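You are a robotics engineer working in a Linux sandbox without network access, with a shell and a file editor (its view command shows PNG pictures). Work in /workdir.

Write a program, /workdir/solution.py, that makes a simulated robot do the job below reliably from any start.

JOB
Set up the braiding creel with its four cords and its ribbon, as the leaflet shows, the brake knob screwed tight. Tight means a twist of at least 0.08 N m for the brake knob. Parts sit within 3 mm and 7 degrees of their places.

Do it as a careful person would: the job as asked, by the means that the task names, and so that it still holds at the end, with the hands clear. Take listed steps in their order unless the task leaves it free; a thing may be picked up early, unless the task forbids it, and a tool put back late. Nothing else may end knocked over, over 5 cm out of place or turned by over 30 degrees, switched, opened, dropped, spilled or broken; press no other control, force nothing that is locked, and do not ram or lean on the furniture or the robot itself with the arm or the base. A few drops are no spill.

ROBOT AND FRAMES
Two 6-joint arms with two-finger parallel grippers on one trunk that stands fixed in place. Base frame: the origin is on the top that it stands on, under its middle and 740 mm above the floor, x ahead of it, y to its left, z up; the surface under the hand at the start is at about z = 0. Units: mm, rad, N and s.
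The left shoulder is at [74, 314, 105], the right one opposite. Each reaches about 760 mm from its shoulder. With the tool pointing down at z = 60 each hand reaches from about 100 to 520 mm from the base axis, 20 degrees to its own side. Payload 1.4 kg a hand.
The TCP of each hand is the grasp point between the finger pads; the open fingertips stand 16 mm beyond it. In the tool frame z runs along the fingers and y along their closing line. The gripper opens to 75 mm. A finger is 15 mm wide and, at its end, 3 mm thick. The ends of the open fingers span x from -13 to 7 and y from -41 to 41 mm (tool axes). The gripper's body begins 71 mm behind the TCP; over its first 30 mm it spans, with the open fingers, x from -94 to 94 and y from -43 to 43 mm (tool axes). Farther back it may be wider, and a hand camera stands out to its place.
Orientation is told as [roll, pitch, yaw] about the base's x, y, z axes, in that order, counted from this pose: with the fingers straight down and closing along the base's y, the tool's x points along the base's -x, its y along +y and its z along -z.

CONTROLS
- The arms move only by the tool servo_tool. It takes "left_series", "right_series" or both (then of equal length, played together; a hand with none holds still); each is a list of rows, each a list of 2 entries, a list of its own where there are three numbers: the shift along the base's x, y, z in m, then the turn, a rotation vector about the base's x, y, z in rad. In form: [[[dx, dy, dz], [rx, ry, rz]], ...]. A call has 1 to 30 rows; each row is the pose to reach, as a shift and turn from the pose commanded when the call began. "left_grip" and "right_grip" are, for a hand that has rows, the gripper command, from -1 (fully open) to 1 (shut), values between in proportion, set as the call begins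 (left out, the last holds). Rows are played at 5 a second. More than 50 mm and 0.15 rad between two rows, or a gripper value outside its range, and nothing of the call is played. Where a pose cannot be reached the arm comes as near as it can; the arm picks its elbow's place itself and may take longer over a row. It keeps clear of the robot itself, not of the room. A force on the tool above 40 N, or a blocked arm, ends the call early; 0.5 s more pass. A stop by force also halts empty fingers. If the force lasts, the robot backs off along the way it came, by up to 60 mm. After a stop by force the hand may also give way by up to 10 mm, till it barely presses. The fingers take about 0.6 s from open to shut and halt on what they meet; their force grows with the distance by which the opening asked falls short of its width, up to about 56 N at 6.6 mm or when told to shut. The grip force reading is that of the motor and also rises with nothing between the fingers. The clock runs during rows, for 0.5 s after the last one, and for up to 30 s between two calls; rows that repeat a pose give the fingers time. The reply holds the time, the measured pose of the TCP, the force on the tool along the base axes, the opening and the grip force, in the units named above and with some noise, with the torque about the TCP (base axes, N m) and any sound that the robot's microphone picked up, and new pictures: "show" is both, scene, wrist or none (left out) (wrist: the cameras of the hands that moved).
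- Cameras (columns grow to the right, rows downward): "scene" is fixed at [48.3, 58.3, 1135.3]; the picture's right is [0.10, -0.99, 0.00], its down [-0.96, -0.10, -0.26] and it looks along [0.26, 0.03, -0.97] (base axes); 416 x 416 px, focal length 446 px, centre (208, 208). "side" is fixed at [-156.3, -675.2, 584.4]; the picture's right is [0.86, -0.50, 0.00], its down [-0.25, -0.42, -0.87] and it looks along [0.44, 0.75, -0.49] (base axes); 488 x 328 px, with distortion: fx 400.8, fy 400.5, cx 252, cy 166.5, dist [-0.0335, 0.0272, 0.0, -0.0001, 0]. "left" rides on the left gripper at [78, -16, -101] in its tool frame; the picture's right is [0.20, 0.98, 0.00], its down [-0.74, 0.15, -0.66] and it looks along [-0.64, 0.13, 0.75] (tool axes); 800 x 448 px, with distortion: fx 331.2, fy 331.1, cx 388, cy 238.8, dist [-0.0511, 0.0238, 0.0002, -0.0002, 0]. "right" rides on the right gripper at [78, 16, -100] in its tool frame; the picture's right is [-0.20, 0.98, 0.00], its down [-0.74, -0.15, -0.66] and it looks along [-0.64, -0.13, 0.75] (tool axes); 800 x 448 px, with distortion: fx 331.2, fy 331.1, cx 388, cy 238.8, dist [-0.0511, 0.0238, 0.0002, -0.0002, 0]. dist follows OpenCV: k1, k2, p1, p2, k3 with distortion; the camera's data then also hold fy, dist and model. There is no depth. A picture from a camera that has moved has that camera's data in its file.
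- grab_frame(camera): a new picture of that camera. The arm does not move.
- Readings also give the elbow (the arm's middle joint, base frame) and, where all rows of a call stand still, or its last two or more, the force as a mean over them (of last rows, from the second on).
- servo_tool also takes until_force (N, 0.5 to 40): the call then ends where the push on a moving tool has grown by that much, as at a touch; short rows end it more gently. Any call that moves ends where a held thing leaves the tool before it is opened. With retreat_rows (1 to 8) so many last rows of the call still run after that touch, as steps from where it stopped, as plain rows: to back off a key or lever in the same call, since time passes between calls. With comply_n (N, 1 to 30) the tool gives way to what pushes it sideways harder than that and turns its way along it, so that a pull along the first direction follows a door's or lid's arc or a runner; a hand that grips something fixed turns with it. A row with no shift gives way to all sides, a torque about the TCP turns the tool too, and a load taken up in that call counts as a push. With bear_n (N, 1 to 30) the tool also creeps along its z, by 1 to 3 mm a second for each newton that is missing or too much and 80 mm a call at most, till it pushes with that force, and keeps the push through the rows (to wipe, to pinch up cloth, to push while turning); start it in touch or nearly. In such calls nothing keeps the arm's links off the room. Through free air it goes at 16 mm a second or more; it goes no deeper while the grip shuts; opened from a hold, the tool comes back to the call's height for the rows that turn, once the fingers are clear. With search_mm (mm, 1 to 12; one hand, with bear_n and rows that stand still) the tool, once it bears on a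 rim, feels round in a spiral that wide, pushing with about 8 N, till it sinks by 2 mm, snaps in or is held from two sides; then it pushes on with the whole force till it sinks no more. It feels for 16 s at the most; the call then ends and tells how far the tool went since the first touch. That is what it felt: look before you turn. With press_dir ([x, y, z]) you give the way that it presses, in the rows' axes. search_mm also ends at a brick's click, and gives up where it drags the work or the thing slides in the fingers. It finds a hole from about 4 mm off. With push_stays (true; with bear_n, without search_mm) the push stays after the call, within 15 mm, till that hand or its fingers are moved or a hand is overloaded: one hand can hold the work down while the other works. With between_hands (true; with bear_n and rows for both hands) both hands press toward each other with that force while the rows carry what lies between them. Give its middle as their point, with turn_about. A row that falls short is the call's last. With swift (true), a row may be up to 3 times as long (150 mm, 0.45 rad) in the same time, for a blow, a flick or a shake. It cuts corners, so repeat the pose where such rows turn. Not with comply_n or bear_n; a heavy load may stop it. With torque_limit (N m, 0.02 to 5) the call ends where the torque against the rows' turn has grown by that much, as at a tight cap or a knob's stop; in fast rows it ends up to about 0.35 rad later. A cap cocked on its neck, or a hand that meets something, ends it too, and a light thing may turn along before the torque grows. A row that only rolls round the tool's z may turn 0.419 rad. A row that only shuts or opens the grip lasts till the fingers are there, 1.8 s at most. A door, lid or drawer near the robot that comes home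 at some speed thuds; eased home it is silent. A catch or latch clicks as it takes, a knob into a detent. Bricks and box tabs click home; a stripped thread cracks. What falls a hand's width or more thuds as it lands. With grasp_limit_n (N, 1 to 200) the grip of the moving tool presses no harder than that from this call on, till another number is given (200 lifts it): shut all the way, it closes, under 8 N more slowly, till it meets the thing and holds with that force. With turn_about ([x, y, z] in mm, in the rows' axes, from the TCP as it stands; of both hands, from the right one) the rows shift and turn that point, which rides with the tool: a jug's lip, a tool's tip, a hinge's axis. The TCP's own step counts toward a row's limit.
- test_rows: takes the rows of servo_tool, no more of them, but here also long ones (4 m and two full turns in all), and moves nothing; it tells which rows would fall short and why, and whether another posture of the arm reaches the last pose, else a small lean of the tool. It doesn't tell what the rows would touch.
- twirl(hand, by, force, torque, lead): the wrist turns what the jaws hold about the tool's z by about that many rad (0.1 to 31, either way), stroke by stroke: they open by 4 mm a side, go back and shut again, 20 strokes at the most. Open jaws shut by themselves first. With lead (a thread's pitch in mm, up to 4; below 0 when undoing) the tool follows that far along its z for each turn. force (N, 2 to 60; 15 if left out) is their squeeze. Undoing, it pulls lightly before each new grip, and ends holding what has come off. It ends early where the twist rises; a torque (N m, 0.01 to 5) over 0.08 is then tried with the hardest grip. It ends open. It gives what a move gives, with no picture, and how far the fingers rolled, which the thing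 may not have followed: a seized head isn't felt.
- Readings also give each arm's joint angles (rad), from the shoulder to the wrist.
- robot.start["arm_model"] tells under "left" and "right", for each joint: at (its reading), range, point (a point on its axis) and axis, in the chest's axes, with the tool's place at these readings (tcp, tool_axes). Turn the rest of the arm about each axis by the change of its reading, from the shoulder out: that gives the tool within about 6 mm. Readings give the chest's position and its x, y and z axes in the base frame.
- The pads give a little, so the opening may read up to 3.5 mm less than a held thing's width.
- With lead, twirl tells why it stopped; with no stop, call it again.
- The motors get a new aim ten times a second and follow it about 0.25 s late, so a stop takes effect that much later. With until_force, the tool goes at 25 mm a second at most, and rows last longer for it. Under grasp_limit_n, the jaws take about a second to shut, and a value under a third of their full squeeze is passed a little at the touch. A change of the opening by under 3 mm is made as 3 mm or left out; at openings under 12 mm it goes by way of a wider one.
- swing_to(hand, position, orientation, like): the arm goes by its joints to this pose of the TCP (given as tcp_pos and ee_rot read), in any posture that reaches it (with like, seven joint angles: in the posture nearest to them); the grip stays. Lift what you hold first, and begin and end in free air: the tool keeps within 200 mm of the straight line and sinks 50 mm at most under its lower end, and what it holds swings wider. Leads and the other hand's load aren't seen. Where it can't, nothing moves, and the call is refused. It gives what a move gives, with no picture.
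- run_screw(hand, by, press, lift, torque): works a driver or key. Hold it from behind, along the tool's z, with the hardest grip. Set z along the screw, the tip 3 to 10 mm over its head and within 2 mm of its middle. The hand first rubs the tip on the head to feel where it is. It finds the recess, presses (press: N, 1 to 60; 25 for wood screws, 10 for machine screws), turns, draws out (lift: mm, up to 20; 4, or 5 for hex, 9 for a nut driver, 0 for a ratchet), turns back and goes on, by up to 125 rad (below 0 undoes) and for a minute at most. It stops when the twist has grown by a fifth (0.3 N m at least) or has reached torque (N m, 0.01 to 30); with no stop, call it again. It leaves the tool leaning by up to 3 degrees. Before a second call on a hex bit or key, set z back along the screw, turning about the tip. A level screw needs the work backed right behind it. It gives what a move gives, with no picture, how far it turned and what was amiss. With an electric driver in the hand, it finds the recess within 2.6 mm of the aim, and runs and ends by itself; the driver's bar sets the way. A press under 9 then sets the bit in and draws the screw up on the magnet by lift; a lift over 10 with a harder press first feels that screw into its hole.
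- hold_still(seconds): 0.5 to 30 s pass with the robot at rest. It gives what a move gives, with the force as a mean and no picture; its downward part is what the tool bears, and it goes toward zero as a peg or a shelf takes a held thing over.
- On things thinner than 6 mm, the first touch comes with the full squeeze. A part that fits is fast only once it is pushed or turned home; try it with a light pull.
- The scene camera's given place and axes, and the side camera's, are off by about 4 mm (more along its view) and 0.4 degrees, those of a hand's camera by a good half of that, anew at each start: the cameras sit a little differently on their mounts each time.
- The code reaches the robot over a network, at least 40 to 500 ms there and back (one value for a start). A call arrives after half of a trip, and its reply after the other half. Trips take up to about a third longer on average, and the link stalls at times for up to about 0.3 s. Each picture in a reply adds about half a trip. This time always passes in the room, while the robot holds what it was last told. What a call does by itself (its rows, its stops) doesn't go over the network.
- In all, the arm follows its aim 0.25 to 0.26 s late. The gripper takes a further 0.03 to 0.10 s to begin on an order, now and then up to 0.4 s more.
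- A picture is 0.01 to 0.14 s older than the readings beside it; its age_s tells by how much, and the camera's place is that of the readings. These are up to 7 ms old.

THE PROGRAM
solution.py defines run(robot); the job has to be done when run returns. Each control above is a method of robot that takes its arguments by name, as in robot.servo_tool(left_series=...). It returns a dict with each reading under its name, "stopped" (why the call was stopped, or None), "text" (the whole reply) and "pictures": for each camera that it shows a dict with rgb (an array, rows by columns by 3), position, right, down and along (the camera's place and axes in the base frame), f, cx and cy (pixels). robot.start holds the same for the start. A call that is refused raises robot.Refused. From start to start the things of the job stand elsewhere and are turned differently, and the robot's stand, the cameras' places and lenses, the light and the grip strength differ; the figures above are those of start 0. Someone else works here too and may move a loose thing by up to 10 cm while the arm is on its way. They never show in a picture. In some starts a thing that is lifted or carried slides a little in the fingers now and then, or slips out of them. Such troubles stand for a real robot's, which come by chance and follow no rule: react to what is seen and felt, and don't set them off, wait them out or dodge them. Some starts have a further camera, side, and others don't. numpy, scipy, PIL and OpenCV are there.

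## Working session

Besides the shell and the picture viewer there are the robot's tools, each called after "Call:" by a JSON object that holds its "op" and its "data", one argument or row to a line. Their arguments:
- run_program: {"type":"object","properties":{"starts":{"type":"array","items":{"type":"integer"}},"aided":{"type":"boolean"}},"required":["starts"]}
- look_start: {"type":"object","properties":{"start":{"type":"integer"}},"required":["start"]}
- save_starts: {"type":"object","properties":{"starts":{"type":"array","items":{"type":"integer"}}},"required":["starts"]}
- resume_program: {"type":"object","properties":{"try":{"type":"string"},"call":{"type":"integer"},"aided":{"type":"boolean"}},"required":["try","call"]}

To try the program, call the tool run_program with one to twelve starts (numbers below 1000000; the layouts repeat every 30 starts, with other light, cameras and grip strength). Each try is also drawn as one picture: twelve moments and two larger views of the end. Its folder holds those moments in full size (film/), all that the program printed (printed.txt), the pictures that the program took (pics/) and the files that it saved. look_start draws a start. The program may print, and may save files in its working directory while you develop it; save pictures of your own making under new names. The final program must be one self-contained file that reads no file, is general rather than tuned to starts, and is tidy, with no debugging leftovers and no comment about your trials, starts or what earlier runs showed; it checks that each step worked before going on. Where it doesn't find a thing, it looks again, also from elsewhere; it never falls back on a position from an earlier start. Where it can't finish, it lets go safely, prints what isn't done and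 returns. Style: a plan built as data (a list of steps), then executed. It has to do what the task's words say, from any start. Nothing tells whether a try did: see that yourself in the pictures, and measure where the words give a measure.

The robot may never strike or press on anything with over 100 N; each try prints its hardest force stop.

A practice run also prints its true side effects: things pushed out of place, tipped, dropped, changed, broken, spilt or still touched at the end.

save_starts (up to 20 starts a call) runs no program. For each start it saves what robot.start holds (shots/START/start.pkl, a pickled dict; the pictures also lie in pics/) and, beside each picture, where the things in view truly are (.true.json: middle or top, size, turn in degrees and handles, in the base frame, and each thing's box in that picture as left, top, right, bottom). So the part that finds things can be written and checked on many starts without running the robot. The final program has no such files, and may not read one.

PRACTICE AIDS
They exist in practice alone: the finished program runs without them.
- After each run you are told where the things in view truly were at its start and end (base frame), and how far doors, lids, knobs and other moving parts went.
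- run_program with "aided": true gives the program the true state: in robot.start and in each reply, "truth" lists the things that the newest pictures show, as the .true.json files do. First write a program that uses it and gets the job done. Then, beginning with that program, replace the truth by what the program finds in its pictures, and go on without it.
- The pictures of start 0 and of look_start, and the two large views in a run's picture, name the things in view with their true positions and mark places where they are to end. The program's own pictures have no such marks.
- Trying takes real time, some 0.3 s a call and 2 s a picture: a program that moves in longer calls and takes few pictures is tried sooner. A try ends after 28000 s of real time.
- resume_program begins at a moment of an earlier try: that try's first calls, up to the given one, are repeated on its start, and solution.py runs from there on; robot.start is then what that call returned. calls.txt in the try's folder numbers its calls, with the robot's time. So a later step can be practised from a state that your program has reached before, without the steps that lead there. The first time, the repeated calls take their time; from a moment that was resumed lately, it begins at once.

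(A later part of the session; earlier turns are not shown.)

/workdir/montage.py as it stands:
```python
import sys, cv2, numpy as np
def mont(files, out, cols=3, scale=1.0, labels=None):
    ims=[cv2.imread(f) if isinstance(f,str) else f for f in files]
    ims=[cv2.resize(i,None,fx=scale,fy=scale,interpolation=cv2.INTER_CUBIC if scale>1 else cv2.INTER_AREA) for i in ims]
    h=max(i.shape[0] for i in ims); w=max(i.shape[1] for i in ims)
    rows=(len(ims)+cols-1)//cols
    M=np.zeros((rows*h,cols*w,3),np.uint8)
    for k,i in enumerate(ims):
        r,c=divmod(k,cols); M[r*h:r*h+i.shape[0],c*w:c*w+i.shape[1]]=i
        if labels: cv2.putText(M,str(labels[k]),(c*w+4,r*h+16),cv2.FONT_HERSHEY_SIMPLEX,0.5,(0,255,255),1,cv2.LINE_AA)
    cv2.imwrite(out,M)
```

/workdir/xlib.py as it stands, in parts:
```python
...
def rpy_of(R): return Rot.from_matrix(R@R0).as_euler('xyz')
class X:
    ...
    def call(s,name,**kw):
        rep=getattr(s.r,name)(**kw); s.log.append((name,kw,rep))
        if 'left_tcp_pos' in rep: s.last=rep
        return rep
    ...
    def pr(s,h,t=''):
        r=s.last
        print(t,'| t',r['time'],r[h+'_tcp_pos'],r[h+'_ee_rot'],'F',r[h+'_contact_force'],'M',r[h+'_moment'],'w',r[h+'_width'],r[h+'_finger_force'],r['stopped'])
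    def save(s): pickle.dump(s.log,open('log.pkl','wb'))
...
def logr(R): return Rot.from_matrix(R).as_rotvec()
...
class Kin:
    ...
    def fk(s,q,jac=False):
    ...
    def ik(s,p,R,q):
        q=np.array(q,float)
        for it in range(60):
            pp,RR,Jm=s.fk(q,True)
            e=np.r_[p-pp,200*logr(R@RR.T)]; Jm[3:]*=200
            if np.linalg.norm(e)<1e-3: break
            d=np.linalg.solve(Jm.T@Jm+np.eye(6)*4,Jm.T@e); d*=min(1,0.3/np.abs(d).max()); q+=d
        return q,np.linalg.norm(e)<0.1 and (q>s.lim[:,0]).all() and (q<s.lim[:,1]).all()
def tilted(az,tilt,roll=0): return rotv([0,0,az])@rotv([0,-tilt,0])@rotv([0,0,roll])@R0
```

```bash
cd /workdir; cat >> xlib.py <<'E'
class Arm:
    def __init__(s,x,h):
        s.x=x; s.h=h; s.k=Kin(x.log[0][2],h); s.qc=None
    def q(s): return np.array(s.x.last[s.h+'_joint angles'])[J]
    def swing(s,p,R):
        q,ok=s.k.ik(np.array(p,float),R,s.q() if s.qc is None else s.qc)
        if not ok: print('no ik',p); return False
        r=s.x.call('swing_to',hand=s.h,position=list(map(float,p)),orientation=list(map(float,rpy_of(R))))
        s.qc=q; return True
    def rows(s,qs,**kw):
        p0,Ra=s.k.fk(s.qc); rows=[]
        for q in qs:
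            p,R=s.k.fk(q); rows.append([list((p-p0)/1000),list(logr(R@Ra.T))])
        if 'grip' in kw: kw[s.h+'_grip']=kw.pop('grip')
        r=s.x.call('servo_tool',**{s.h+'_series':rows},**kw)
        s.qc=np.array(qs[-1]); r['qc']=s.qc.copy(); r['hand']=s.h
        extra=[l for l in r['text'].split('\n') if not l.startswith(('left_','right_','chest','time','left joints','right joints'))]
        if extra or r['stopped']: print(extra,r['stopped'])
        return r
    def goq(s,q,hold=0,**kw):
        p0,Ra=s.k.fk(s.qc); p,R=s.k.fk(q)
        n=int(np.ceil(max(np.linalg.norm(p-p0)/30,np.linalg.norm(logr(R@Ra.T))/0.1,np.abs(q-s.qc).max()/0.1,1e-3)))
        return s.rows([s.qc+(q-s.qc)*(i+1)/n for i in range(n)]+[q]*hold,**kw)
    def go(s,p,R,**kw):
        q,ok=s.k.ik(np.array(p,float),R,s.qc)
        if not ok: print('no ik',p); return None
        return s.goq(q,**kw)
    def az(s,p): return np.arctan2(p[1]-s.k.pt[0][1],p[0]-s.k.pt[0][0])
E
cat xlib.py > solution.py; cat >> solution.py <<'E'
def run(robot):
    np.set_printoptions(precision=3,suppress=True,linewidth=170)
    x=X(robot); a=Arm(x,'left')
    p=[380,250,180]
    a.swing(p,tilted(a.az(p),0.4)); print(x.last['text'])
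    q0=a.qc.copy()
    st=np.array([1,1,1,4,4,4])*0.003
    for k in [1,2,3,4,5,6,7,8,6,5,4,3,2,1,0,-1,-2,-3,-4,-5,-6,-7,-8,-6,-4,-2,0,2,4,6,8,8,8,-8,-8,8,0]:
        a.rows([q0+st*k]); print(k,(a.q()-q0)*1000,(a.q()-a.qc)*1000,x.last['left_contact_force'])
    x.call('hold_still',seconds=5);print((a.q()-q0)*1000)
    x.save()
E
```

```text
(no output)
```

Call:
{"op": "run_program", "data": {
  "starts": [0]
}}

```text
start 0: the program crashed; ended at 29 s after 35 calls; force stops 0; side effects: none; picture: runs/005_start0/film.png
truly, at the start (base frame, mm): creel base middle [390.0, 160.0, 61.0], turned 0.0 degrees; creel spindle middle [448.0, 512.0, 51.0], turned -178.0 degrees; cord bobbin middle [518.0, 498.0, 34.0], turned 35.0 degrees; creel spindle middle [513.0, 261.0, 51.0], turned 5.0 degrees; cord bobbin middle [319.0, 451.0, 34.0], turned 63.0 degrees; creel spindle middle [531.0, 390.0, 51.0], turned 6.0 degrees; cord bobbin middle [252.0, 353.0, 34.0], turned -113.0 degrees; creel spindle middle [500.0, 300.0, 52.0], turned -90.0 degrees; cord bobbin middle [352.0, 329.0, 34.0], turned -115.0 degrees; ribbon bobbin middle [377.0, -237.0, 18.0], turned 137.0 degrees; brake disc middle [343.0, -316.0, 15.0], turned -96.0 degrees; guide comb middle [460.0, -175.0, 36.0], turned -90.0 degrees; brake knob middle [526.0, -189.0, 20.0], turned 92.0 degrees; napkin middle [325.0, 663.0, 19.0], its own corners [[330.0, 776.0, 1.0], [367.0, 684.0, 1.0], [285.0, 569.0, 1.0], [240.0, 722.0, 1.0]], 33% lying open; blue work board middle [390.0, 100.0, 13.0], turned -90.0 degrees
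truly, at the end (base frame, mm): creel base middle [390.0, 160.0, 61.0], turned 0.0 degrees; creel spindle middle [448.0, 512.0, 51.0], turned -178.0 degrees; cord bobbin middle [518.0, 498.0, 34.0], turned 35.0 degrees; creel spindle middle [513.0, 261.0, 51.0], turned 5.0 degrees; cord bobbin middle [319.0, 451.0, 34.0], turned 63.0 degrees; creel spindle middle [531.0, 390.0, 51.0], turned 6.0 degrees; cord bobbin middle [252.0, 353.0, 34.0], turned -113.0 degrees; creel spindle middle [500.0, 300.0, 52.0], turned -90.0 degrees; cord bobbin middle [352.0, 329.0, 34.0], turned -115.0 degrees; ribbon bobbin middle [377.0, -237.0, 18.0], turned 137.0 degrees; brake disc middle [343.0, -316.0, 15.0], turned -96.0 degrees; guide comb middle [460.0, -175.0, 36.0], turned -90.0 degrees; brake knob middle [526.0, -189.0, 20.0], turned 92.0 degrees; blue work board middle [390.0, 100.0, 13.0], turned -90.0 degrees; leaflet middle [674.0, 98.0, 133.0], turned -90.0 degrees; napkin middle [325.0, 663.0, 19.0], its own corners [[330.0, 776.0, 1.0], [367.0, 684.0, 1.0], [285.0, 569.0, 1.0], [240.0, 722.0, 1.0]], 33% lying open
2 12.987] [0.2, 0.6, -1.1]
-5 [ -7.024   2.944   5.959 -48.476 -45.858 -52.013] [ 7.976 17.944 20.959 11.524 14.142  7.987] [0.2, -0.4, -0.5]
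-6 [ -8.024   0.944  -1.041 -55.476 -53.858 -59.013] [ 9.976 18.944 16.959 16.524 18.142 12.987] [0.1, 0.5, 0.1]
-7 [-14.024  -1.056  -8.041 -64.476 -67.858 -72.013] [ 6.976 19.944 12.959 19.524 16.142 11.987] [0.9, -0.7, -1.1]
-8 [-15.024  -8.056  -9.041 -78.476 -78.858 -80.013] [ 8.976 15.944 14.959 17.524 17.142 15.987] [-0.5, 0.7, -0.5]
-6 [-17.024  -8.056  -9.041 -82.476 -81.858 -82.013] [  0.976   9.944   8.959 -10.476  -9.858 -10.013] [-0.3, 1.1, -0.6]
-4 [-14.024  -8.056  -9.041 -62.476 -64.858 -63.013] [ -2.024   3.944   2.959 -14.476 -16.858 -15.013] [-0.2, -0.2, -0.5]
-2 [-10.024  -8.056  -8.041 -40.476 -39.858 -37.013] [ -4.024  -2.056  -2.041 -16.476 -15.858 -13.013] [-0.3, 0.8, -0.2]
0 [ -0.024  -6.056  -8.041 -13.476 -10.858 -10.013] [ -0.024  -6.056  -8.041 -13.476 -10.858 -10.013] [-0.5, 0.2, 0.3]
2 [ 5.976 -6.056 -8.041 10.524 14.142 15.987] [ -0.024 -12.056 -14.041 -13.476  -9.858  -8.013] [0.0, 0.0, 0.8]
4 [ 6.976 -4.056 -1.041 31.524 33.142 37.987] [ -5.024 -16.056 -13.041 -16.476 -14.858 -10.013] [0.6, -0.3, 0.8]
6 [13.976 -1.056 12.959 52.524 59.142 60.987] [ -4.024 -19.056  -5.041 -19.476 -12.858 -11.013] [-0.1, 0.5, 0.4]
8 [19.976  7.944 14.959 82.524 84.142 81.987] [ -4.024 -16.056  -9.041 -13.476 -11.858 -14.013] [-0.7, 0.2, 0.9]
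8 [19.976  7.944 14.959 87.524 84.142 88.987] [ -4.024 -16.056  -9.041  -8.476 -11.858  -7.013] [-0.2, 0.6, 0.1]
8 [19.976  9.944 14.959 87.524 84.142 88.987] [ -4.024 -14.056  -9.041  -8.476 -11.858  -7.013] [-0.3, 1.1, 1.2]
Traceback (most recent call last):
  File "solution.py", line 95, in run
    a.rows([q0+st*k]); print(k,(a.q()-q0)*1000,(a.q()-a.qc)*1000,x.last['left_contact_force'])
    ~~~~~~^^^^^^^^^^^
  File "solution.py", line 73, in rows
    r=s.x.call('servo_tool',**{s.h+'_series':rows},**kw)
  File "solution.py", line 10, in call
    rep=getattr(s.r,name)(**kw); s.log.append((name,kw,rep))
Refused: row 1 steps farther than a row can; nothing moved
```

```bash
cd /workdir; cat runs/005_start0/printed.txt | grep -v -e ^right -e ^chest
```

```text
time: 1.4
left_tcp_pos: [375.2, 251.9, 170.5]
left_ee_rot: [0.009, -0.36, -0.196]
left_contact_force: [0.1, -0.8, -1.3]
left_moment: [0.02, 0.02, -0.02]
left_width: 75.0
left_finger_force: 0.0
left_joint angles: [0.154, 0.026, 0.0, 1.618, 1.14, 1.564, -0.04]
left_elbow: [87.0, 296.1, 368.9]
1 [ 1.976 12.944 16.959 12.524 -1.858 -2.013] [ -1.024   9.944  13.959   0.524 -13.858 -14.013] [0.8, -0.4, 0.1]
2 [ 3.976 12.944 16.959 12.524  7.142 11.987] [ -2.024   6.944  10.959 -11.476 -16.858 -12.013] [-0.7, -0.3, -1.0]
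3 [ 3.976 12.944 16.959 24.524 21.142 27.987] [ -5.024   3.944   7.959 -11.476 -14.858  -8.013] [-0.1, 0.3, -0.6]
4 [ 5.976 12.944 16.959 31.524 31.142 34.987] [ -6.024   0.944   4.959 -16.476 -16.858 -13.013] [-0.4, -0.4, -0.6]
5 [10.976 12.944 16.959 43.524 47.142 48.987] [ -4.024  -2.056   1.959 -16.476 -12.858 -11.013] [-0.6, 0.3, 0.3]
6 [12.976 12.944 16.959 55.524 59.142 58.987] [ -5.024  -5.056  -1.041 -16.476 -12.858 -13.013] [0.2, 0.2, 0.3]
7 [15.976 12.944 16.959 69.524 73.142 71.987] [ -5.024  -8.056  -4.041 -14.476 -10.858 -12.013] [-0.2, -0.4, -0.3]
8 [17.976 12.944 18.959 83.524 82.142 81.987] [ -6.024 -11.056  -5.041 -12.476 -13.858 -14.013] [-0.7, 1.4, 0.3]
6 [17.976 12.944 16.959 85.524 82.142 79.987] [-0.024 -5.056 -1.041 13.524 10.142  7.987] [-0.1, 0.7, 0.6]
5 [13.976 12.944 16.959 76.524 73.142 72.987] [-1.024 -2.056  1.959 16.524 13.142 12.987] [-1.2, 0.6, -1.5]
4 [12.976 12.944 16.959 59.524 57.142 57.987] [ 0.976  0.944  4.959 11.524  9.142  9.987] [0.5, -0.7, -0.7]
3 [12.976 12.944 16.959 47.524 49.142 46.987] [ 3.976  3.944  7.959 11.524 13.142 10.987] [1.0, 0.5, -1.0]
2 [10.976 12.944 14.959 33.524 35.142 32.987] [ 4.976  6.944  8.959  9.524 11.142  8.987] [1.0, -0.8, 0.0]
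1 [ 6.976 12.944 14.959 26.524 28.142 23.987] [ 3.976  9.944 11.959 14.524 16.142 11.987] [-0.3, 0.6, 0.2]
0 [ 5.976 12.944 14.959 17.524 14.142  8.987] [ 5.976 12.944 14.959 17.524 14.142  8.987] [-0.2, -0.8, -1.1]
-1 [ 1.976 12.944 12.959  3.524  2.142 -2.013] [ 4.976 15.944 15.959 15.524 14.142  9.987] [0.2, -0.4, -1.1]
-2 [ -1.024  12.944   7.959  -5.476 -11.858 -12.013] [ 4.976 18.944 13.959 18.524 12.142 11.987] [0.4, -0.6, -1.2]
-3 [ -1.024  10.944   5.959 -17.476 -18.858 -21.013] [ 7.976 19.944 14.959 18.524 17.142 14.987] [-0.7, 0.3, -1.5]
-4 [ -3.024   5.944   5.959 -34.476 -31.858 -35.013] [ 8.976 17.944 17.959 13.524 16.142 12.987] [0.2, 0.6, -1.1]
-5 [ -7.024   2.944   5.959 -48.476 -45.858 -52.013] [ 7.976 17.944 20.959 11.524 14.142  7.987] [0.2, -0.4, -0.5]
-6 [ -8.024   0.944  -1.041 -55.476 -53.858 -59.013] [ 9.976 18.944 16.959 16.524 18.142 12.987] [0.1, 0.5, 0.1]
-7 [-14.024  -1.056  -8.041 -64.476 -67.858 -72.013] [ 6.976 19.944 12.959 19.524 16.142 11.987] [0.9, -0.7, -1.1]
-8 [-15.024  -8.056  -9.041 -78.476 -78.858 -80.013] [ 8.976 15.944 14.959 17.524 17.142 15.987] [-0.5, 0.7, -0.5]
-6 [-17.024  -8.056  -9.041 -82.476 -81.858 -82.013] [  0.976   9.944   8.959 -10.476  -9.858 -10.013] [-0.3, 1.1, -0.6]
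-4 [-14.024  -8.056  -9.041 -62.476 -64.858 -63.013] [ -2.024   3.944   2.959 -14.476 -16.858 -15.013] [-0.2, -0.2, -0.5]
-2 [-10.024  -8.056  -8.041 -40.476 -39.858 -37.013] [ -4.024  -2.056  -2.041 -16.476 -15.858 -13.013] [-0.3, 0.8, -0.2]
0 [ -0.024  -6.056  -8.041 -13.476 -10.858 -10.013] [ -0.024  -6.056  -8.041 -13.476 -10.858 -10.013] [-0.5, 0.2, 0.3]
2 [ 5.976 -6.056 -8.041 10.524 14.142 15.987] [ -0.024 -12.056 -14.041 -13.476  -9.858  -8.013] [0.0, 0.0, 0.8]
4 [ 6.976 -4.056 -1.041 31.524 33.142 37.987] [ -5.024 -16.056 -13.041 -16.476 -14.858 -10.013] [0.6, -0.3, 0.8]
6 [13.976 -1.056 12.959 52.524 59.142 60.987] [ -4.024 -19.056  -5.041 -19.476 -12.858 -11.013] [-0.1, 0.5, 0.4]
8 [19.976  7.944 14.959 82.524 84.142 81.987] [ -4.024 -16.056  -9.041 -13.476 -11.858 -14.013] [-0.7, 0.2, 0.9]
8 [19.976  7.944 14.959 87.524 84.142 88.987] [ -4.024 -16.056  -9.041  -8.476 -11.858  -7.013] [-0.2, 0.6, 0.1]
8 [19.976  9.944 14.959 87.524 84.142 88.987] [ -4.024 -14.056  -9.041  -8.476 -11.858  -7.013] [-0.3, 1.1, 1.2]
Traceback (most recent call last):
  File "solution.py", line 95, in run
    a.rows([q0+st*k]); print(k,(a.q()-q0)*1000,(a.q()-a.qc)*1000,x.last['left_contact_force'])
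    ~~~~~~^^^^^^^^^^^
  File "solution.py", line 73, in rows
    r=s.x.call('servo_tool',**{s.h+'_series':rows},**kw)
  File "solution.py", line 10, in call
    rep=getattr(s.r,name)(**kw); s.log.append((name,kw,rep))
Refused: row 1 steps farther than a row can; nothing moved
```

```bash
cd /workdir; cat xlib.py > solution.py; cat >> solution.py <<'E'
def run(robot):
    np.set_printoptions(precision=3,suppress=True,linewidth=170)
    x=X(robot); a=Arm(x,'left')
    T={t['name']:t for t in robot.start['truth']}
    b=np.array(T['creel base']['centre'])*[1,1,0]
    p=[380,300,200]
    a.swing(p,tilted(a.az(p),0.4))
    for d,t,roll in [((0,0,200),0.25,0),((-60,0,180),0.1,0),((-60,0,180),0.1,0.45),((0,0,170),0.2,0.45),((60,0,170),0.35,0.45),((100,-20,150),0.4,0.45),((100,-20,110),0.3,0.),
        ((0,-20,170),0.2,-0.9),((0,-20,170),0.2,1.5),((-60,-30,150),0.0,1.9),((-60,-30,150),0.0,-1.1),((-100,-20,130),0.0,0.6),((-110,-20,100),0.4,0.6),((-80,0,150),0.7,0.5),((0,-60,150),0.3,0.),((0,-60,150),0.3,-1.0),((0,0,260),0.5,0.4),((-50,100,220),0.2,-0.5),((0,0,200),0.25,0)]:
        p=b+d
        if a.go(p,tilted(a.az(p),t,roll),hold=2,show='wrist'): x.pr('left',str(d))
    p=[300,380,220]; a.go(p,tilted(a.az(p),0.3))
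    a=Arm(x,'right'); p=[400,-250,200]
    a.swing(p,tilted(a.az(p),0.4))
    for d,t,roll in [((0,-150,170),0.4,0),((0,-80,170),0.5,0),((0,-60,110),0.4,0),((-80,-60,170),0.3,-0.6),((0,-60,110),0.4,0.7),((0,-60,110),0.4,-0.8),((-100,0,150),0.4,-0.8),((0,-200,200),0.4,0.5)]:
        p=b+d
        if a.go(p,tilted(a.az(p),t,roll),hold=2,show='wrist'): x.pr('right',str(d))
    c=np.array(T['guide comb']['centre'])*[1,1,0]
    for d,t,roll in [((0,0,110),0.2,0),((0,0,110),0.2,1.2),((0,0,110),0.2,-1.5)]:
        p=c+d
        if a.go(p,tilted(a.az(p),t,roll),hold=2,show='wrist'): x.pr('right',str(d))
    x.save()
E
```

```text
(no output)
```

Call:
{"op": "run_program", "data": {
  "starts": [0,12,11],
  "aided": true
}}

```text
start 0: the program crashed; ended at 25 s after 12 calls; force stops 0; side effects: none; picture: runs/006_start0/film.png
truly, at the start (base frame, mm): creel base middle [390.0, 160.0, 61.0], turned 0.0 degrees; creel spindle middle [448.0, 512.0, 51.0], turned -178.0 degrees; cord bobbin middle [518.0, 498.0, 34.0], turned 35.0 degrees; creel spindle middle [513.0, 261.0, 51.0], turned 5.0 degrees; cord bobbin middle [319.0, 451.0, 34.0], turned 63.0 degrees; creel spindle middle [531.0, 390.0, 51.0], turned 6.0 degrees; cord bobbin middle [252.0, 353.0, 34.0], turned -113.0 degrees; creel spindle middle [500.0, 300.0, 52.0], turned -90.0 degrees; cord bobbin middle [352.0, 329.0, 34.0], turned -115.0 degrees; ribbon bobbin middle [377.0, -237.0, 18.0], turned 137.0 degrees; brake disc middle [343.0, -316.0, 15.0], turned -96.0 degrees; guide comb middle [460.0, -175.0, 36.0], turned -90.0 degrees; brake knob middle [526.0, -189.0, 20.0], turned 92.0 degrees; napkin middle [325.0, 663.0, 19.0], its own corners [[330.0, 776.0, 1.0],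 [367.0, 684.0, 1.0], [285.0, 569.0, 1.0], [240.0, 722.0, 1.0]], 33% lying open; blue work board middle [390.0, 100.0, 13.0], turned -90.0 degrees
truly, at the end (base frame, mm): creel base middle [390.0, 160.0, 61.0], turned 0.0 degrees; creel spindle middle [448.0, 512.0, 51.0], turned -178.0 degrees; cord bobbin middle [518.0, 498.0, 34.0], turned 35.0 degrees; creel spindle middle [513.0, 261.0, 51.0], turned 5.0 degrees; cord bobbin middle [319.0, 451.0, 34.0], turned 63.0 degrees; creel spindle middle [531.0, 390.0, 51.0], turned 6.0 degrees; cord bobbin middle [252.0, 353.0, 34.0], turned -113.0 degrees; creel spindle middle [500.0, 300.0, 52.0], turned -90.0 degrees; cord bobbin middle [352.0, 329.0, 34.0], turned -115.0 degrees; ribbon bobbin middle [377.0, -237.0, 18.0], turned 137.0 degrees; brake disc middle [343.0, -316.0, 15.0], turned -96.0 degrees; guide comb middle [460.0, -175.0, 36.0], turned -90.0 degrees; brake knob middle [526.0, -189.0, 20.0], turned 92.0 degrees; blue work board middle [390.0, 100.0, 13.0], turned -90.0 degrees; leaflet middle [674.0, 98.0, 133.0], turned -90.0 degrees
(0, 0, 200) | t 3.3 [388.0, 159.9, 201.1] [-0.011, -0.26, -0.401] F [-1.0, 0.3, -0.7] M [-0.03, -0.03, -0.01] w 75.0 0.0 None
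(-60, 0, 180) | t 4.9 [335.9, 157.4, 177.9] [-0.009, -0.1, -0.475] F [2.3, -0.6, 0.9] M [-0.04, -0.01, -0.01] w 75.0 0.0 None
(-60, 0, 180) | t 7.0 [331.2, 157.8, 176.7] [-0.042, -0.075, -0.04] F [1.5, -0.5, 1.3] M [-0.01, -0.01, -0.02] w 75.0 0.1 None
(0, 0, 170) | t 8.6 [383.2, 163.0, 171.0] [-0.08, -0.167, 0.042] F [-1.8, 1.3, -1.2] M [0.04, 0.01, 0.0] w 75.0 0.1 None
(60, 0, 170) | t 10.3 [444.6, 163.4, 173.2] [-0.145, -0.313, 0.118] F [-1.5, 1.3, -0.2] M [0.03, 0.03, -0.03] w 75.0 0.0 None
(100, -20, 150) | t 11.8 [483.8, 146.5, 149.7] [-0.164, -0.347, 0.122] F [-1.5, -0.3, -1.4] M [0.0, 0.01, -0.02] w 75.0 0.0 None
(100, -20, 110) | t 13.9 [488.7, 140.4, 115.2] [-0.012, -0.312, -0.339] F [-1.8, 0.9, -0.8] M [-0.06, -0.01, 0.0] w 75.0 0.0 None
(0, -20, 170) | t 16.9 [394.7, 134.9, 165.0] [0.15, -0.135, -1.346] F [1.7, -0.8, 1.1] M [-0.01, 0.02, 0.02] w 75.0 0.1 None
(0, -20, 170) | t 22.8 [390.1, 140.1, 164.5] [-0.175, -0.023, 1.038] F [1.9, -1.0, 0.8] M [0.02, 0.04, 0.0] w 75.0 0.0 None
(-60, -30, 150) | t 24.6 [335.7, 128.7, 147.0] [0.003, 0.012, 1.335] F [2.1, 0.0, 1.2] M [-0.02, -0.02, -0.04] w 75.0 0.0 None
Traceback (most recent call last):
  File "solution.py", line 97, in run
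    if a.go(p,tilted(a.az(p),t,roll),hold=2,show='wrist'): x.pr('left',str(d))
       ~~~~^^^^^^^^^^^^^^^^^^^^^^^^^^^^^^^^^^^^^^^^^^^^^^
  File "solution.py", line 85, in go
    return s.goq(q,**kw)
           ~~~~~^^^^^^^^
  File "solution.py", line 81, in goq
    return s.rows([s.qc+(q-s.qc)*(i+1)/n for i in range(n)]+[q]*hold,**kw)
           ~~~~~~^^^^^^^^^^^^^^^^^^^^^^^^^^^^^^^^^^^^^^^^^^^^^^^^^^^^^^^^^
  File "solution.py", line 73, in rows
    r=s.x.call('servo_tool',**{s.h+'_series':rows},**kw)
  File "solution.py", line 10, in call
    rep=getattr(s.r,name)(**kw); s.log.append((name,kw,rep))
Refused: the rows must be a list of 1 to 30 entries

start 12: the program crashed; ended at 28 s after 12 calls; force stops 0; side effects: none; picture: runs/006_start12/film.png
truly, at the start (base frame, mm): creel base middle [340.0, 160.0, 61.0], turned 0.0 degrees; creel spindle middle [496.0, 407.0, 51.0], turned -20.0 degrees; cord bobbin middle [417.0, 502.0, 34.0], turned -98.0 degrees; creel spindle middle [313.0, 64.0, 51.0], turned 83.0 degrees; cord bobbin middle [243.0, 463.0, 34.0], turned -55.0 degrees; creel spindle middle [478.0, 520.0, 51.0], turned 20.0 degrees; cord bobbin middle [321.0, 418.0, 34.0], turned 8.0 degrees; creel spindle middle [483.0, 295.0, 51.0], turned -27.0 degrees; cord bobbin middle [265.0, 302.0, 34.0], turned -93.0 degrees; ribbon bobbin middle [344.0, -177.0, 18.0], turned -126.0 degrees; brake disc middle [242.0, -256.0, 15.0], turned -71.0 degrees; guide comb middle [410.0, -175.0, 36.0], turned -90.0 degrees; brake knob middle [322.0, -252.0, 20.0], turned -89.0 degrees; napkin middle [275.0, 663.0, 19.0], its own corners [[280.0, 776.0, 1.0], [317.0, 684.0, 1.0], [235.0, 569.0, 1.0], [190.0, 722.0, 1.0]], 33% lying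 open; blue work board middle [340.0, 100.0, 13.0], turned -90.0 degrees
truly, at the end (base frame, mm): creel base middle [340.0, 160.0, 61.0], turned 0.0 degrees; creel spindle middle [496.0, 407.0, 51.0], turned -20.0 degrees; cord bobbin middle [417.0, 502.0, 34.0], turned -98.0 degrees; creel spindle middle [313.0, 64.0, 51.0], turned 83.0 degrees; cord bobbin middle [243.0, 463.0, 34.0], turned -55.0 degrees; creel spindle middle [478.0, 520.0, 51.0], turned 20.0 degrees; cord bobbin middle [321.0, 418.0, 34.0], turned 8.0 degrees; creel spindle middle [483.0, 295.0, 51.0], turned -27.0 degrees; cord bobbin middle [265.0, 302.0, 34.0], turned -93.0 degrees; ribbon bobbin middle [344.0, -177.0, 18.0], turned -126.0 degrees; brake disc middle [242.0, -256.0, 15.0], turned -71.0 degrees; guide comb middle [410.0, -175.0, 36.0], turned -90.0 degrees; brake knob middle [322.0, -252.0, 20.0], turned -89.0 degrees; blue work board middle [340.0, 100.0, 13.0], turned -90.0 degrees; leaflet middle [617.0, 106.0, 133.0], turned -91.0 degrees; purple work board middle [500.0, 165.0, -182.0], turned -90.0 degrees
(0, 0, 200) | t 3.5 [338.3, 160.7, 199.5] [-0.007, -0.26, -0.468] F [-2.3, 0.8, -0.9] M [0.01, 0.02, -0.01] w 75.0 0.2 None
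(-60, 0, 180) | t 5.5 [285.0, 157.6, 178.6] [-0.007, -0.101, -0.563] F [0.8, -1.1, 0.5] M [-0.05, -0.02, -0.01] w 75.0 0.0 None
(-60, 0, 180) | t 7.8 [283.1, 155.9, 178.6] [-0.043, -0.089, -0.133] F [0.9, -0.9, 1.0] M [0.01, 0.0, 0.0] w 75.0 0.1 None
(0, 0, 170) | t 9.7 [335.3, 162.7, 169.1] [-0.075, -0.164, -0.019] F [-2.2, 2.1, -1.6] M [0.01, -0.01, 0.0] w 75.0 0.0 None
(60, 0, 170) | t 11.6 [393.7, 163.9, 169.2] [-0.136, -0.304, 0.066] F [-1.8, 1.1, -0.7] M [0.0, 0.0, -0.04] w 75.0 0.0 None
(100, -20, 150) | t 13.3 [434.9, 146.1, 148.0] [-0.162, -0.344, 0.075] F [-1.3, -0.2, -1.1] M [-0.01, 0.06, -0.02] w 75.0 0.0 None
(100, -20, 110) | t 15.6 [435.4, 143.3, 111.7] [-0.01, -0.295, -0.382] F [-1.0, 1.1, -0.4] M [-0.01, 0.01, 0.01] w 75.0 0.1 None
(0, -20, 170) | t 19.1 [344.2, 136.1, 167.5] [0.154, -0.136, -1.414] F [2.2, -0.5, 0.7] M [-0.01, 0.0, 0.0] w 75.0 0.0 None
(0, -20, 170) | t 25.3 [340.0, 139.6, 168.0] [-0.185, -0.025, 0.969] F [1.5, -0.8, 0.2] M [0.03, -0.01, -0.01] w 75.0 0.1 None
(-60, -30, 150) | t 27.4 [284.7, 128.5, 149.9] [-0.005, 0.007, 1.236] F [1.7, -0.7, 0.3] M [-0.02, 0.03, -0.03] w 75.0 0.0 None
Traceback (most recent call last):
  File "solution.py", line 97, in run
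    if a.go(p,tilted(a.az(p),t,roll),hold=2,show='wrist'): x.pr('left',str(d))
       ~~~~^^^^^^^^^^^^^^^^^^^^^^^^^^^^^^^^^^^^^^^^^^^^^^
  File "solution.py", line 85, in go
    return s.goq(q,**kw)
           ~~~~~^^^^^^^^
  File "solution.py", line 81, in goq
    return s.rows([s.qc+(q-s.qc)*(i+1)/n for i in range(n)]+[q]*hold,**kw)
           ~~~~~~^^^^^^^^^^^^^^^^^^^^^^^^^^^^^^^^^^^^^^^^^^^^^^^^^^^^^^^^^
  File "solution.py", line 73, in rows
    r=s.x.call('servo_tool',**{s.h+'_series':rows},**kw)
  File "solution.py", line 10, in call
    rep=getattr(s.r,name)(**kw); s.log.append((name,kw,rep))
Refused: the rows must be a list of 1 to 30 entries

start 11: the program crashed; ended at 27 s after 12 calls; force stops 0; side effects: none; picture: runs/006_start11/film.png
truly, at the start (base frame, mm): creel base middle [390.0, 110.0, 61.0], turned 0.0 degrees; creel spindle middle [430.0, 310.0, 52.0], turned -90.0 degrees; cord bobbin middle [483.0, 439.0, 34.0], turned -26.0 degrees; creel spindle middle [533.0, 232.0, 51.0], turned 106.0 degrees; cord bobbin middle [275.0, 390.0, 34.0], turned -65.0 degrees; creel spindle middle [537.0, 331.0, 51.0], turned -154.0 degrees; cord bobbin middle [258.0, 230.0, 34.0], turned 117.0 degrees; creel spindle middle [499.0, -68.0, 51.0], turned 41.0 degrees; cord bobbin middle [352.0, 245.0, 34.0], turned -163.0 degrees; ribbon bobbin middle [362.0, -356.0, 18.0], turned 119.0 degrees; brake disc middle [471.0, -384.0, 15.0], turned -126.0 degrees; guide comb middle [460.0, -225.0, 36.0], turned -90.0 degrees; brake knob middle [421.0, -263.0, 20.0], turned 101.0 degrees; blue work board middle [390.0, 50.0, 13.0], turned -90.0 degrees; napkin middle [325.0, 613.0, 19.0], its own corners [[330.0, 726.0, 1.0], [367.0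, 634.0, 1.0], [285.0, 519.0, 1.0], [240.0, 672.0, 1.0]], 33% lying open; leaflet middle [674.0, -57.0, 133.0], turned -91.0 degrees
truly, at the end (base frame, mm): creel base middle [390.0, 110.0, 61.0], turned 0.0 degrees; creel spindle middle [430.0, 310.0, 52.0], turned -90.0 degrees; cord bobbin middle [483.0, 439.0, 34.0], turned -26.0 degrees; creel spindle middle [533.0, 232.0, 51.0], turned 106.0 degrees; cord bobbin middle [275.0, 390.0, 34.0], turned -65.0 degrees; creel spindle middle [537.0, 331.0, 51.0], turned -154.0 degrees; cord bobbin middle [258.0, 230.0, 34.0], turned 117.0 degrees; creel spindle middle [499.0, -68.0, 51.0], turned 41.0 degrees; cord bobbin middle [352.0, 245.0, 34.0], turned -163.0 degrees; ribbon bobbin middle [362.0, -356.0, 18.0], turned 119.0 degrees; brake disc middle [471.0, -384.0, 15.0], turned -126.0 degrees; guide comb middle [460.0, -225.0, 36.0], turned -90.0 degrees; brake knob middle [421.0, -263.0, 20.0], turned 101.0 degrees; blue work board middle [390.0, 50.0, 13.0], turned -90.0 degrees; leaflet middle [674.0, -57.0, 133.0], turned -91.0 degrees; purple work board middle [550.0, 115.0, -182.0], turned -90.0 degrees
(0, 0, 200) | t 3.6 [388.1, 109.4, 202.0] [-0.005, -0.26, -0.532] F [-1.6, 0.1, -1.3] M [-0.01, -0.02, -0.01] w 75.1 0.0 None
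(-60, 0, 180) | t 5.5 [335.2, 108.1, 176.4] [-0.004, -0.096, -0.62] F [1.1, -0.9, 0.8] M [0.02, 0.0, -0.02] w 75.1 0.1 None
(-60, 0, 180) | t 7.7 [331.0, 108.5, 175.9] [-0.036, -0.077, -0.18] F [2.2, -0.3, 1.2] M [0.03, 0.04, -0.05] w 75.1 0.1 None
(0, 0, 170) | t 9.5 [383.6, 113.5, 170.7] [-0.075, -0.168, -0.079] F [-1.6, 0.1, -1.2] M [0.02, 0.0, -0.01] w 75.1 0.1 None
(60, 0, 170) | t 11.3 [443.0, 113.3, 171.6] [-0.141, -0.309, 0.008] F [-2.2, 1.7, -1.2] M [0.01, 0.02, -0.01] w 75.1 0.1 None
(100, -20, 150) | t 12.9 [483.5, 93.8, 149.9] [-0.164, -0.345, 0.014] F [-2.5, 0.6, -0.6] M [0.03, 0.03, 0.0] w 75.1 0.1 None
(100, -20, 110) | t 15.1 [489.9, 91.1, 116.0] [-0.01, -0.314, -0.437] F [-2.4, 1.0, -0.7] M [-0.01, -0.01, 0.03] w 75.1 0.0 None
(0, -20, 170) | t 18.5 [393.3, 87.0, 164.8] [0.147, -0.132, -1.459] F [1.6, -0.7, 1.5] M [-0.04, -0.03, 0.02] w 75.1 0.0 None
(0, -20, 170) | t 24.6 [389.8, 89.5, 164.8] [-0.178, -0.023, 0.916] F [1.4, -1.0, 1.6] M [0.02, 0.02, -0.01] w 75.1 0.1 None
(-60, -30, 150) | t 26.6 [334.5, 77.3, 146.5] [-0.002, 0.009, 1.208] F [2.1, -0.5, 0.0] M [-0.03, -0.03, -0.02] w 75.1 0.1 None
Traceback (most recent call last):
  File "solution.py", line 97, in run
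    if a.go(p,tilted(a.az(p),t,roll),hold=2,show='wrist'): x.pr('left',str(d))
       ~~~~^^^^^^^^^^^^^^^^^^^^^^^^^^^^^^^^^^^^^^^^^^^^^^
  File "solution.py", line 85, in go
    return s.goq(q,**kw)
           ~~~~~^^^^^^^^
  File "solution.py", line 81, in goq
    return s.rows([s.qc+(q-s.qc)*(i+1)/n for i in range(n)]+[q]*hold,**kw)
           ~~~~~~^^^^^^^^^^^^^^^^^^^^^^^^^^^^^^^^^^^^^^^^^^^^^^^^^^^^^^^^^
  File "solution.py", line 73, in rows
    r=s.x.call('servo_tool',**{s.h+'_series':rows},**kw)
  File "solution.py", line 10, in call
    rep=getattr(s.r,name)(**kw); s.log.append((name,kw,rep))
Refused: the rows must be a list of 1 to 30 entries
```

```bash
cd /workdir; cat > vlib.py <<'E'
import numpy as np, cv2, pickle
from scipy.spatial.transform import Rotation as Rot
from xlib import *
class Cam:
    def __init__(s,pic):
        s.rgb=pic['rgb']; s.C=np.array(pic['position'],float)
        s.R=Rot.from_matrix(np.array([pic['right'],pic['down'],pic['along']]).T).as_matrix()
        s.f=np.array([pic['f'],pic.get('fy',pic['f'])]); s.c=np.array([pic['cx'],pic['cy']]); s.d=np.array(pic.get('dist',np.zeros(5)))
    def proj(s,P,C=None,R=None):
        v=(np.asarray(P,float)-(s.C if C is None else C))@(s.R if R is None else R); x=v[...,0]/v[...,2]; y=v[...,1]/v[...,2]
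        k1,k2,p1,p2,k3=s.d; r2=x*x+y*y; g=1+r2*(k1+r2*(k2+r2*k3))
        return np.stack([x*g+2*p1*x*y+p2*(r2+2*x*x),y*g+p1*(r2+2*y*y)+2*p2*x*y],-1)*s.f+s.c-0.5
    def ray(s,uv):
        K=np.array([[s.f[0],0,s.c[0]-.5],[0,s.f[1],s.c[1]-.5],[0,0,1]])
        n=cv2.undistortPoints(np.array(uv,float).reshape(-1,1,2),K,s.d).reshape(-1,2)
        return np.c_[n,np.ones(len(n))]@s.R.T
    def plane(s,uv,z):
        r=s.ray(uv); return s.C+r*((z-s.C[2])/r[:,2])[:,None]
def crop(rgb,box,k,grid=True):
    x0,y0,x1,y1=box; im=cv2.resize(np.ascontiguousarray(rgb[y0:y1,x0:x1,::-1]),None,fx=k,fy=k,interpolation=cv2.INTER_CUBIC)
    if grid:
        for x in range((x0//20+1)*20,x1,20):
            X=int((x-x0+.5)*k); cv2.line(im,(X,0),(X,8),(0,255,255),1); cv2.putText(im,str(x),(X-10,20),0,0.35,(0,255,255),1)
        for y in range((y0//20+1)*20,y1,20):
            Y=int((y-y0+.5)*k); cv2.line(im,(0,Y),(8,Y),(0,255,255),1); cv2.putText(im,str(y),(10,Y+4),0,0.35,(0,255,255),1)
    return im
def pics(run,h):
    L=pickle.load(open(f'runs/{run}/log.pkl','rb'))
    return L,[r for n,kw,r in L[1:] if h in r.get('pictures',{})]
E
ls runs/006_start0/ runs/006_start0/pics | head -50; python3 -c "
from montage import *
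import glob
f=sorted(glob.glob('runs/006_start12/pics/*_left.png'))[1:]
print(f)
mont([f[i] for i in (1,2,5,7,8,9)],'v/a.png',2,1.0)
"
```

```text
runs/006_start0/:
calls.txt
film
film.png
pics
printed.txt
solution.py

runs/006_start0/pics:
000_left.json
000_left.png
000_right.json
000_right.png
000_scene.json
000_scene.png
000_side.json
000_side.png
002_left.json
002_left.png
003_left.json
003_left.png
004_left.json
004_left.png
006_left.json
006_left.png
007_left.json
007_left.png
008_left.json
008_left.png
009_left.json
009_left.png
011_left.json
011_left.png
012_left.json
012_left.png
014_left.json
014_left.png
['runs/006_start12/pics/002_left.png', 'runs/006_start12/pics/003_left.png', 'runs/006_start12/pics/005_left.png', 'runs/006_start12/pics/006_left.png', 'runs/006_start12/pics/007_left.png', 'runs/006_start12/pics/009_left.png', 'runs/006_start12/pics/010_left.png', 'runs/006_start12/pics/011_left.png', 'runs/006_start12/pics/013_left.png', 'runs/006_start12/pics/015_left.png']
```

View /workdir/v/a.png

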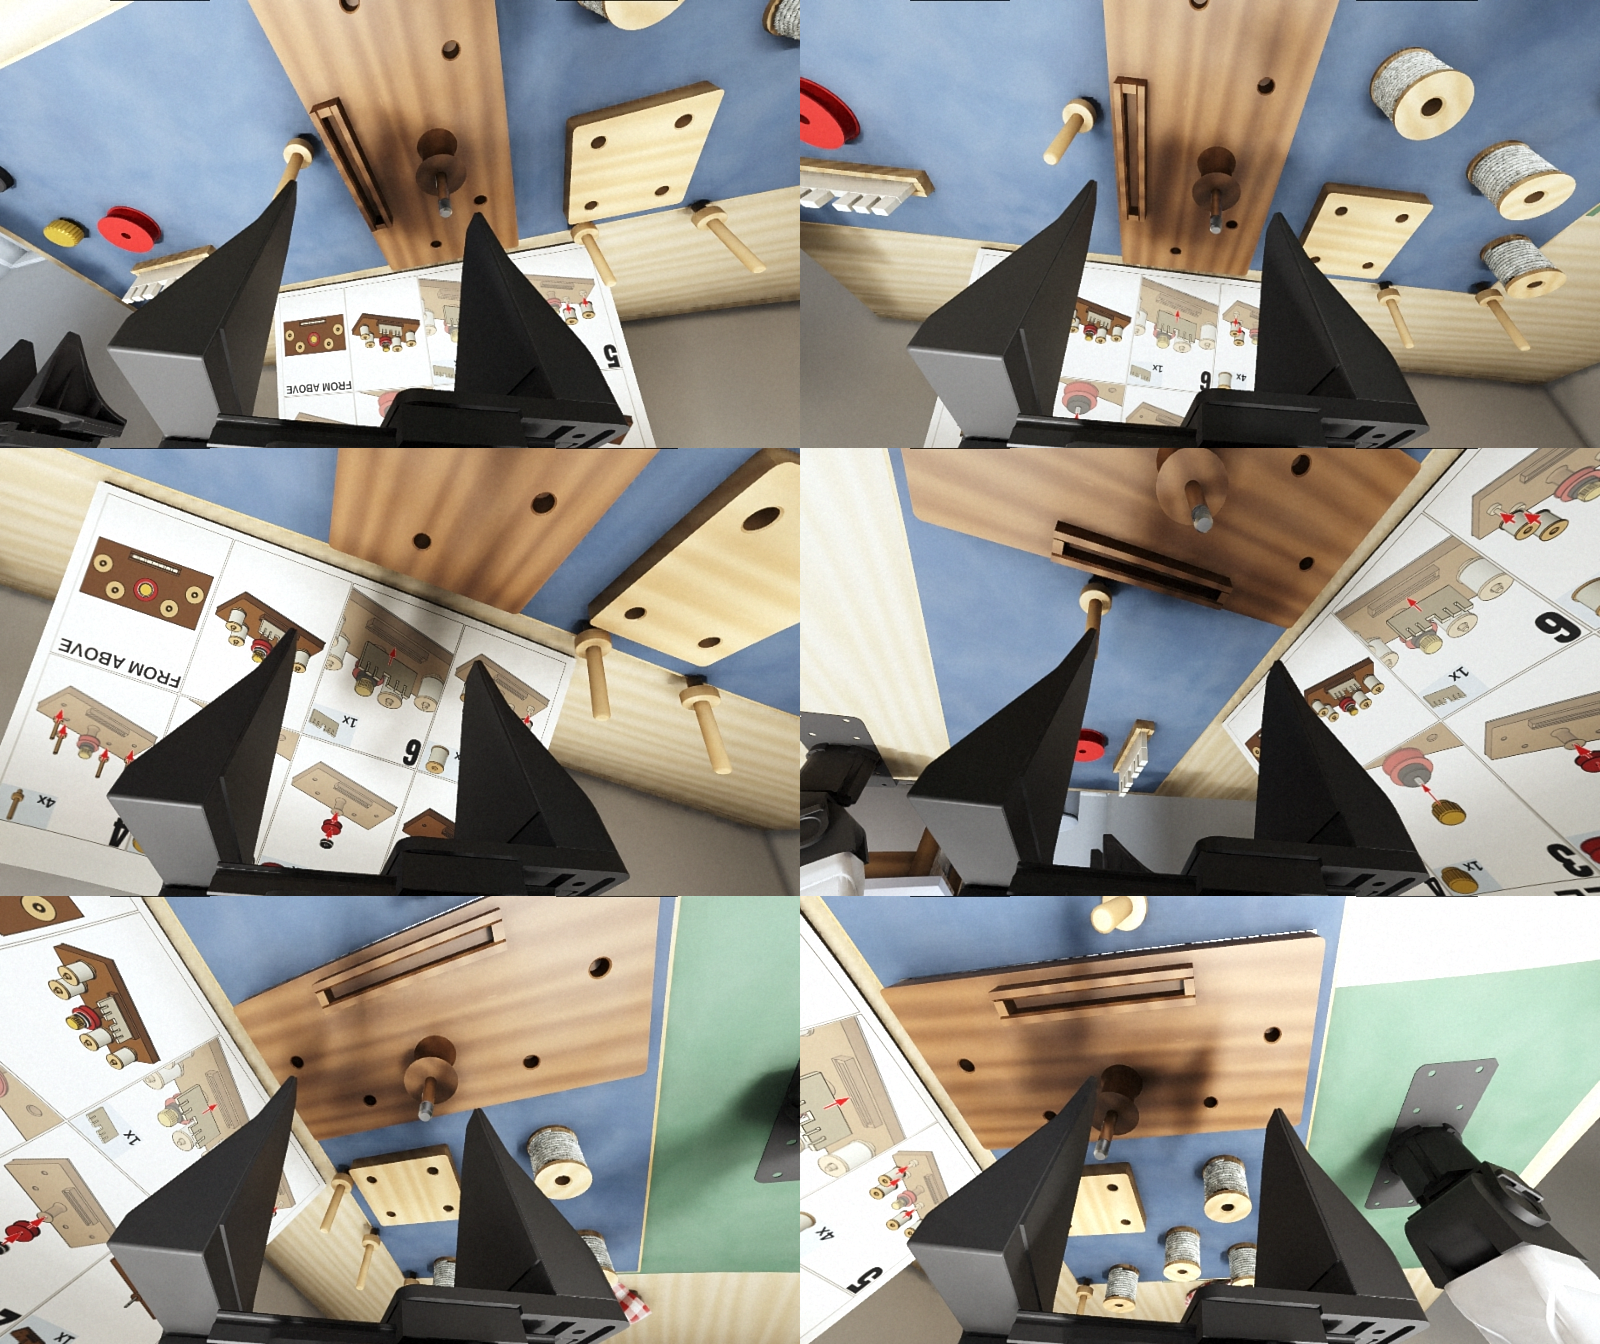

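```bash
cd /workdir; python3 - <<'E'
s=open('xlib.py').read()
s=s.replace("""        return s.rows([s.qc+(q-s.qc)*(i+1)/n for i in range(n)]+[q]*hold,**kw)""","""        qs=[s.qc+(q-s.qc)*(i+1)/n for i in range(n)]+[q]*hold
        while len(qs)>30: s.rows(qs[:20]); qs=qs[20:]
        return s.rows(qs,**kw)""")
s+='''
def run(robot):
    np.set_printoptions(precision=3,suppress=True,linewidth=170)
    x=X(robot)
    try: main(x)
    finally: x.save()
'''
open('xlib.py','w').write(s)
E
cat xlib.py > solution.py; cat >> solution.py <<'E'
def main(x):
    a=Arm(x,'left')
    T={t['name']:t for t in x.last['truth']}
    b=np.array(T['creel base']['centre'])*[1,1,0]
    p=[380,300,200]
    a.swing(p,tilted(a.az(p),0.4))
    for d,t,roll in [((0,0,200),0.25,0),((-60,0,180),0.1,0),((-60,0,180),0.1,0.45),((0,0,170),0.2,0.45),((60,0,170),0.35,0.45),((-40,-20,150),0.3,0.),
        ((0,-20,170),0.2,-0.9),((0,-20,170),0.2,1.5),((-60,-30,150),0.0,1.9),((-60,-30,150),0.0,-1.1),((-100,-20,130),0.0,0.6),((-110,-20,100),0.4,0.6),((-80,0,150),0.7,0.5),((0,-60,150),0.3,0.),((0,-60,150),0.3,-1.0),((0,0,260),0.5,0.4),((-50,100,220),0.2,-0.5),((0,0,200),0.25,0),((-120,10,80),0.7,0.4)]:
        p=b+d
        a.go(p,tilted(a.az(p),t,roll),hold=2,show='wrist')
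    p=b+[-120,10,200];a.go(p,tilted(a.az(p),0.3))
    p=[300,380,220]; a.go(p,tilted(a.az(p),0.3))
    a=Arm(x,'right'); p=[400,-250,200]
    a.swing(p,tilted(a.az(p),0.4))
    for d,t,roll in [((0,-150,170),0.4,0),((0,-80,170),0.5,0),((0,-60,130),0.4,0),((-80,-60,170),0.4,-0.6),((0,-60,130),0.4,0.7),((0,-60,130),0.45,-0.8),((-100,0,150),0.45,-0.8),((0,-200,200),0.4,0.5)]:
        p=b+d
        a.go(p,tilted(a.az(p),t,roll),hold=2,show='wrist')
    c=np.array(T['guide comb']['centre'])*[1,1,0]
    for d,t,roll in [((0,0,110),0.2,0),((0,0,110),0.2,1.2),((0,0,110),0.2,-1.5)]:
        p=c+d
        a.go(p,tilted(a.az(p),t,roll),hold=2,show='wrist')
E
```

```text
(no output)
```

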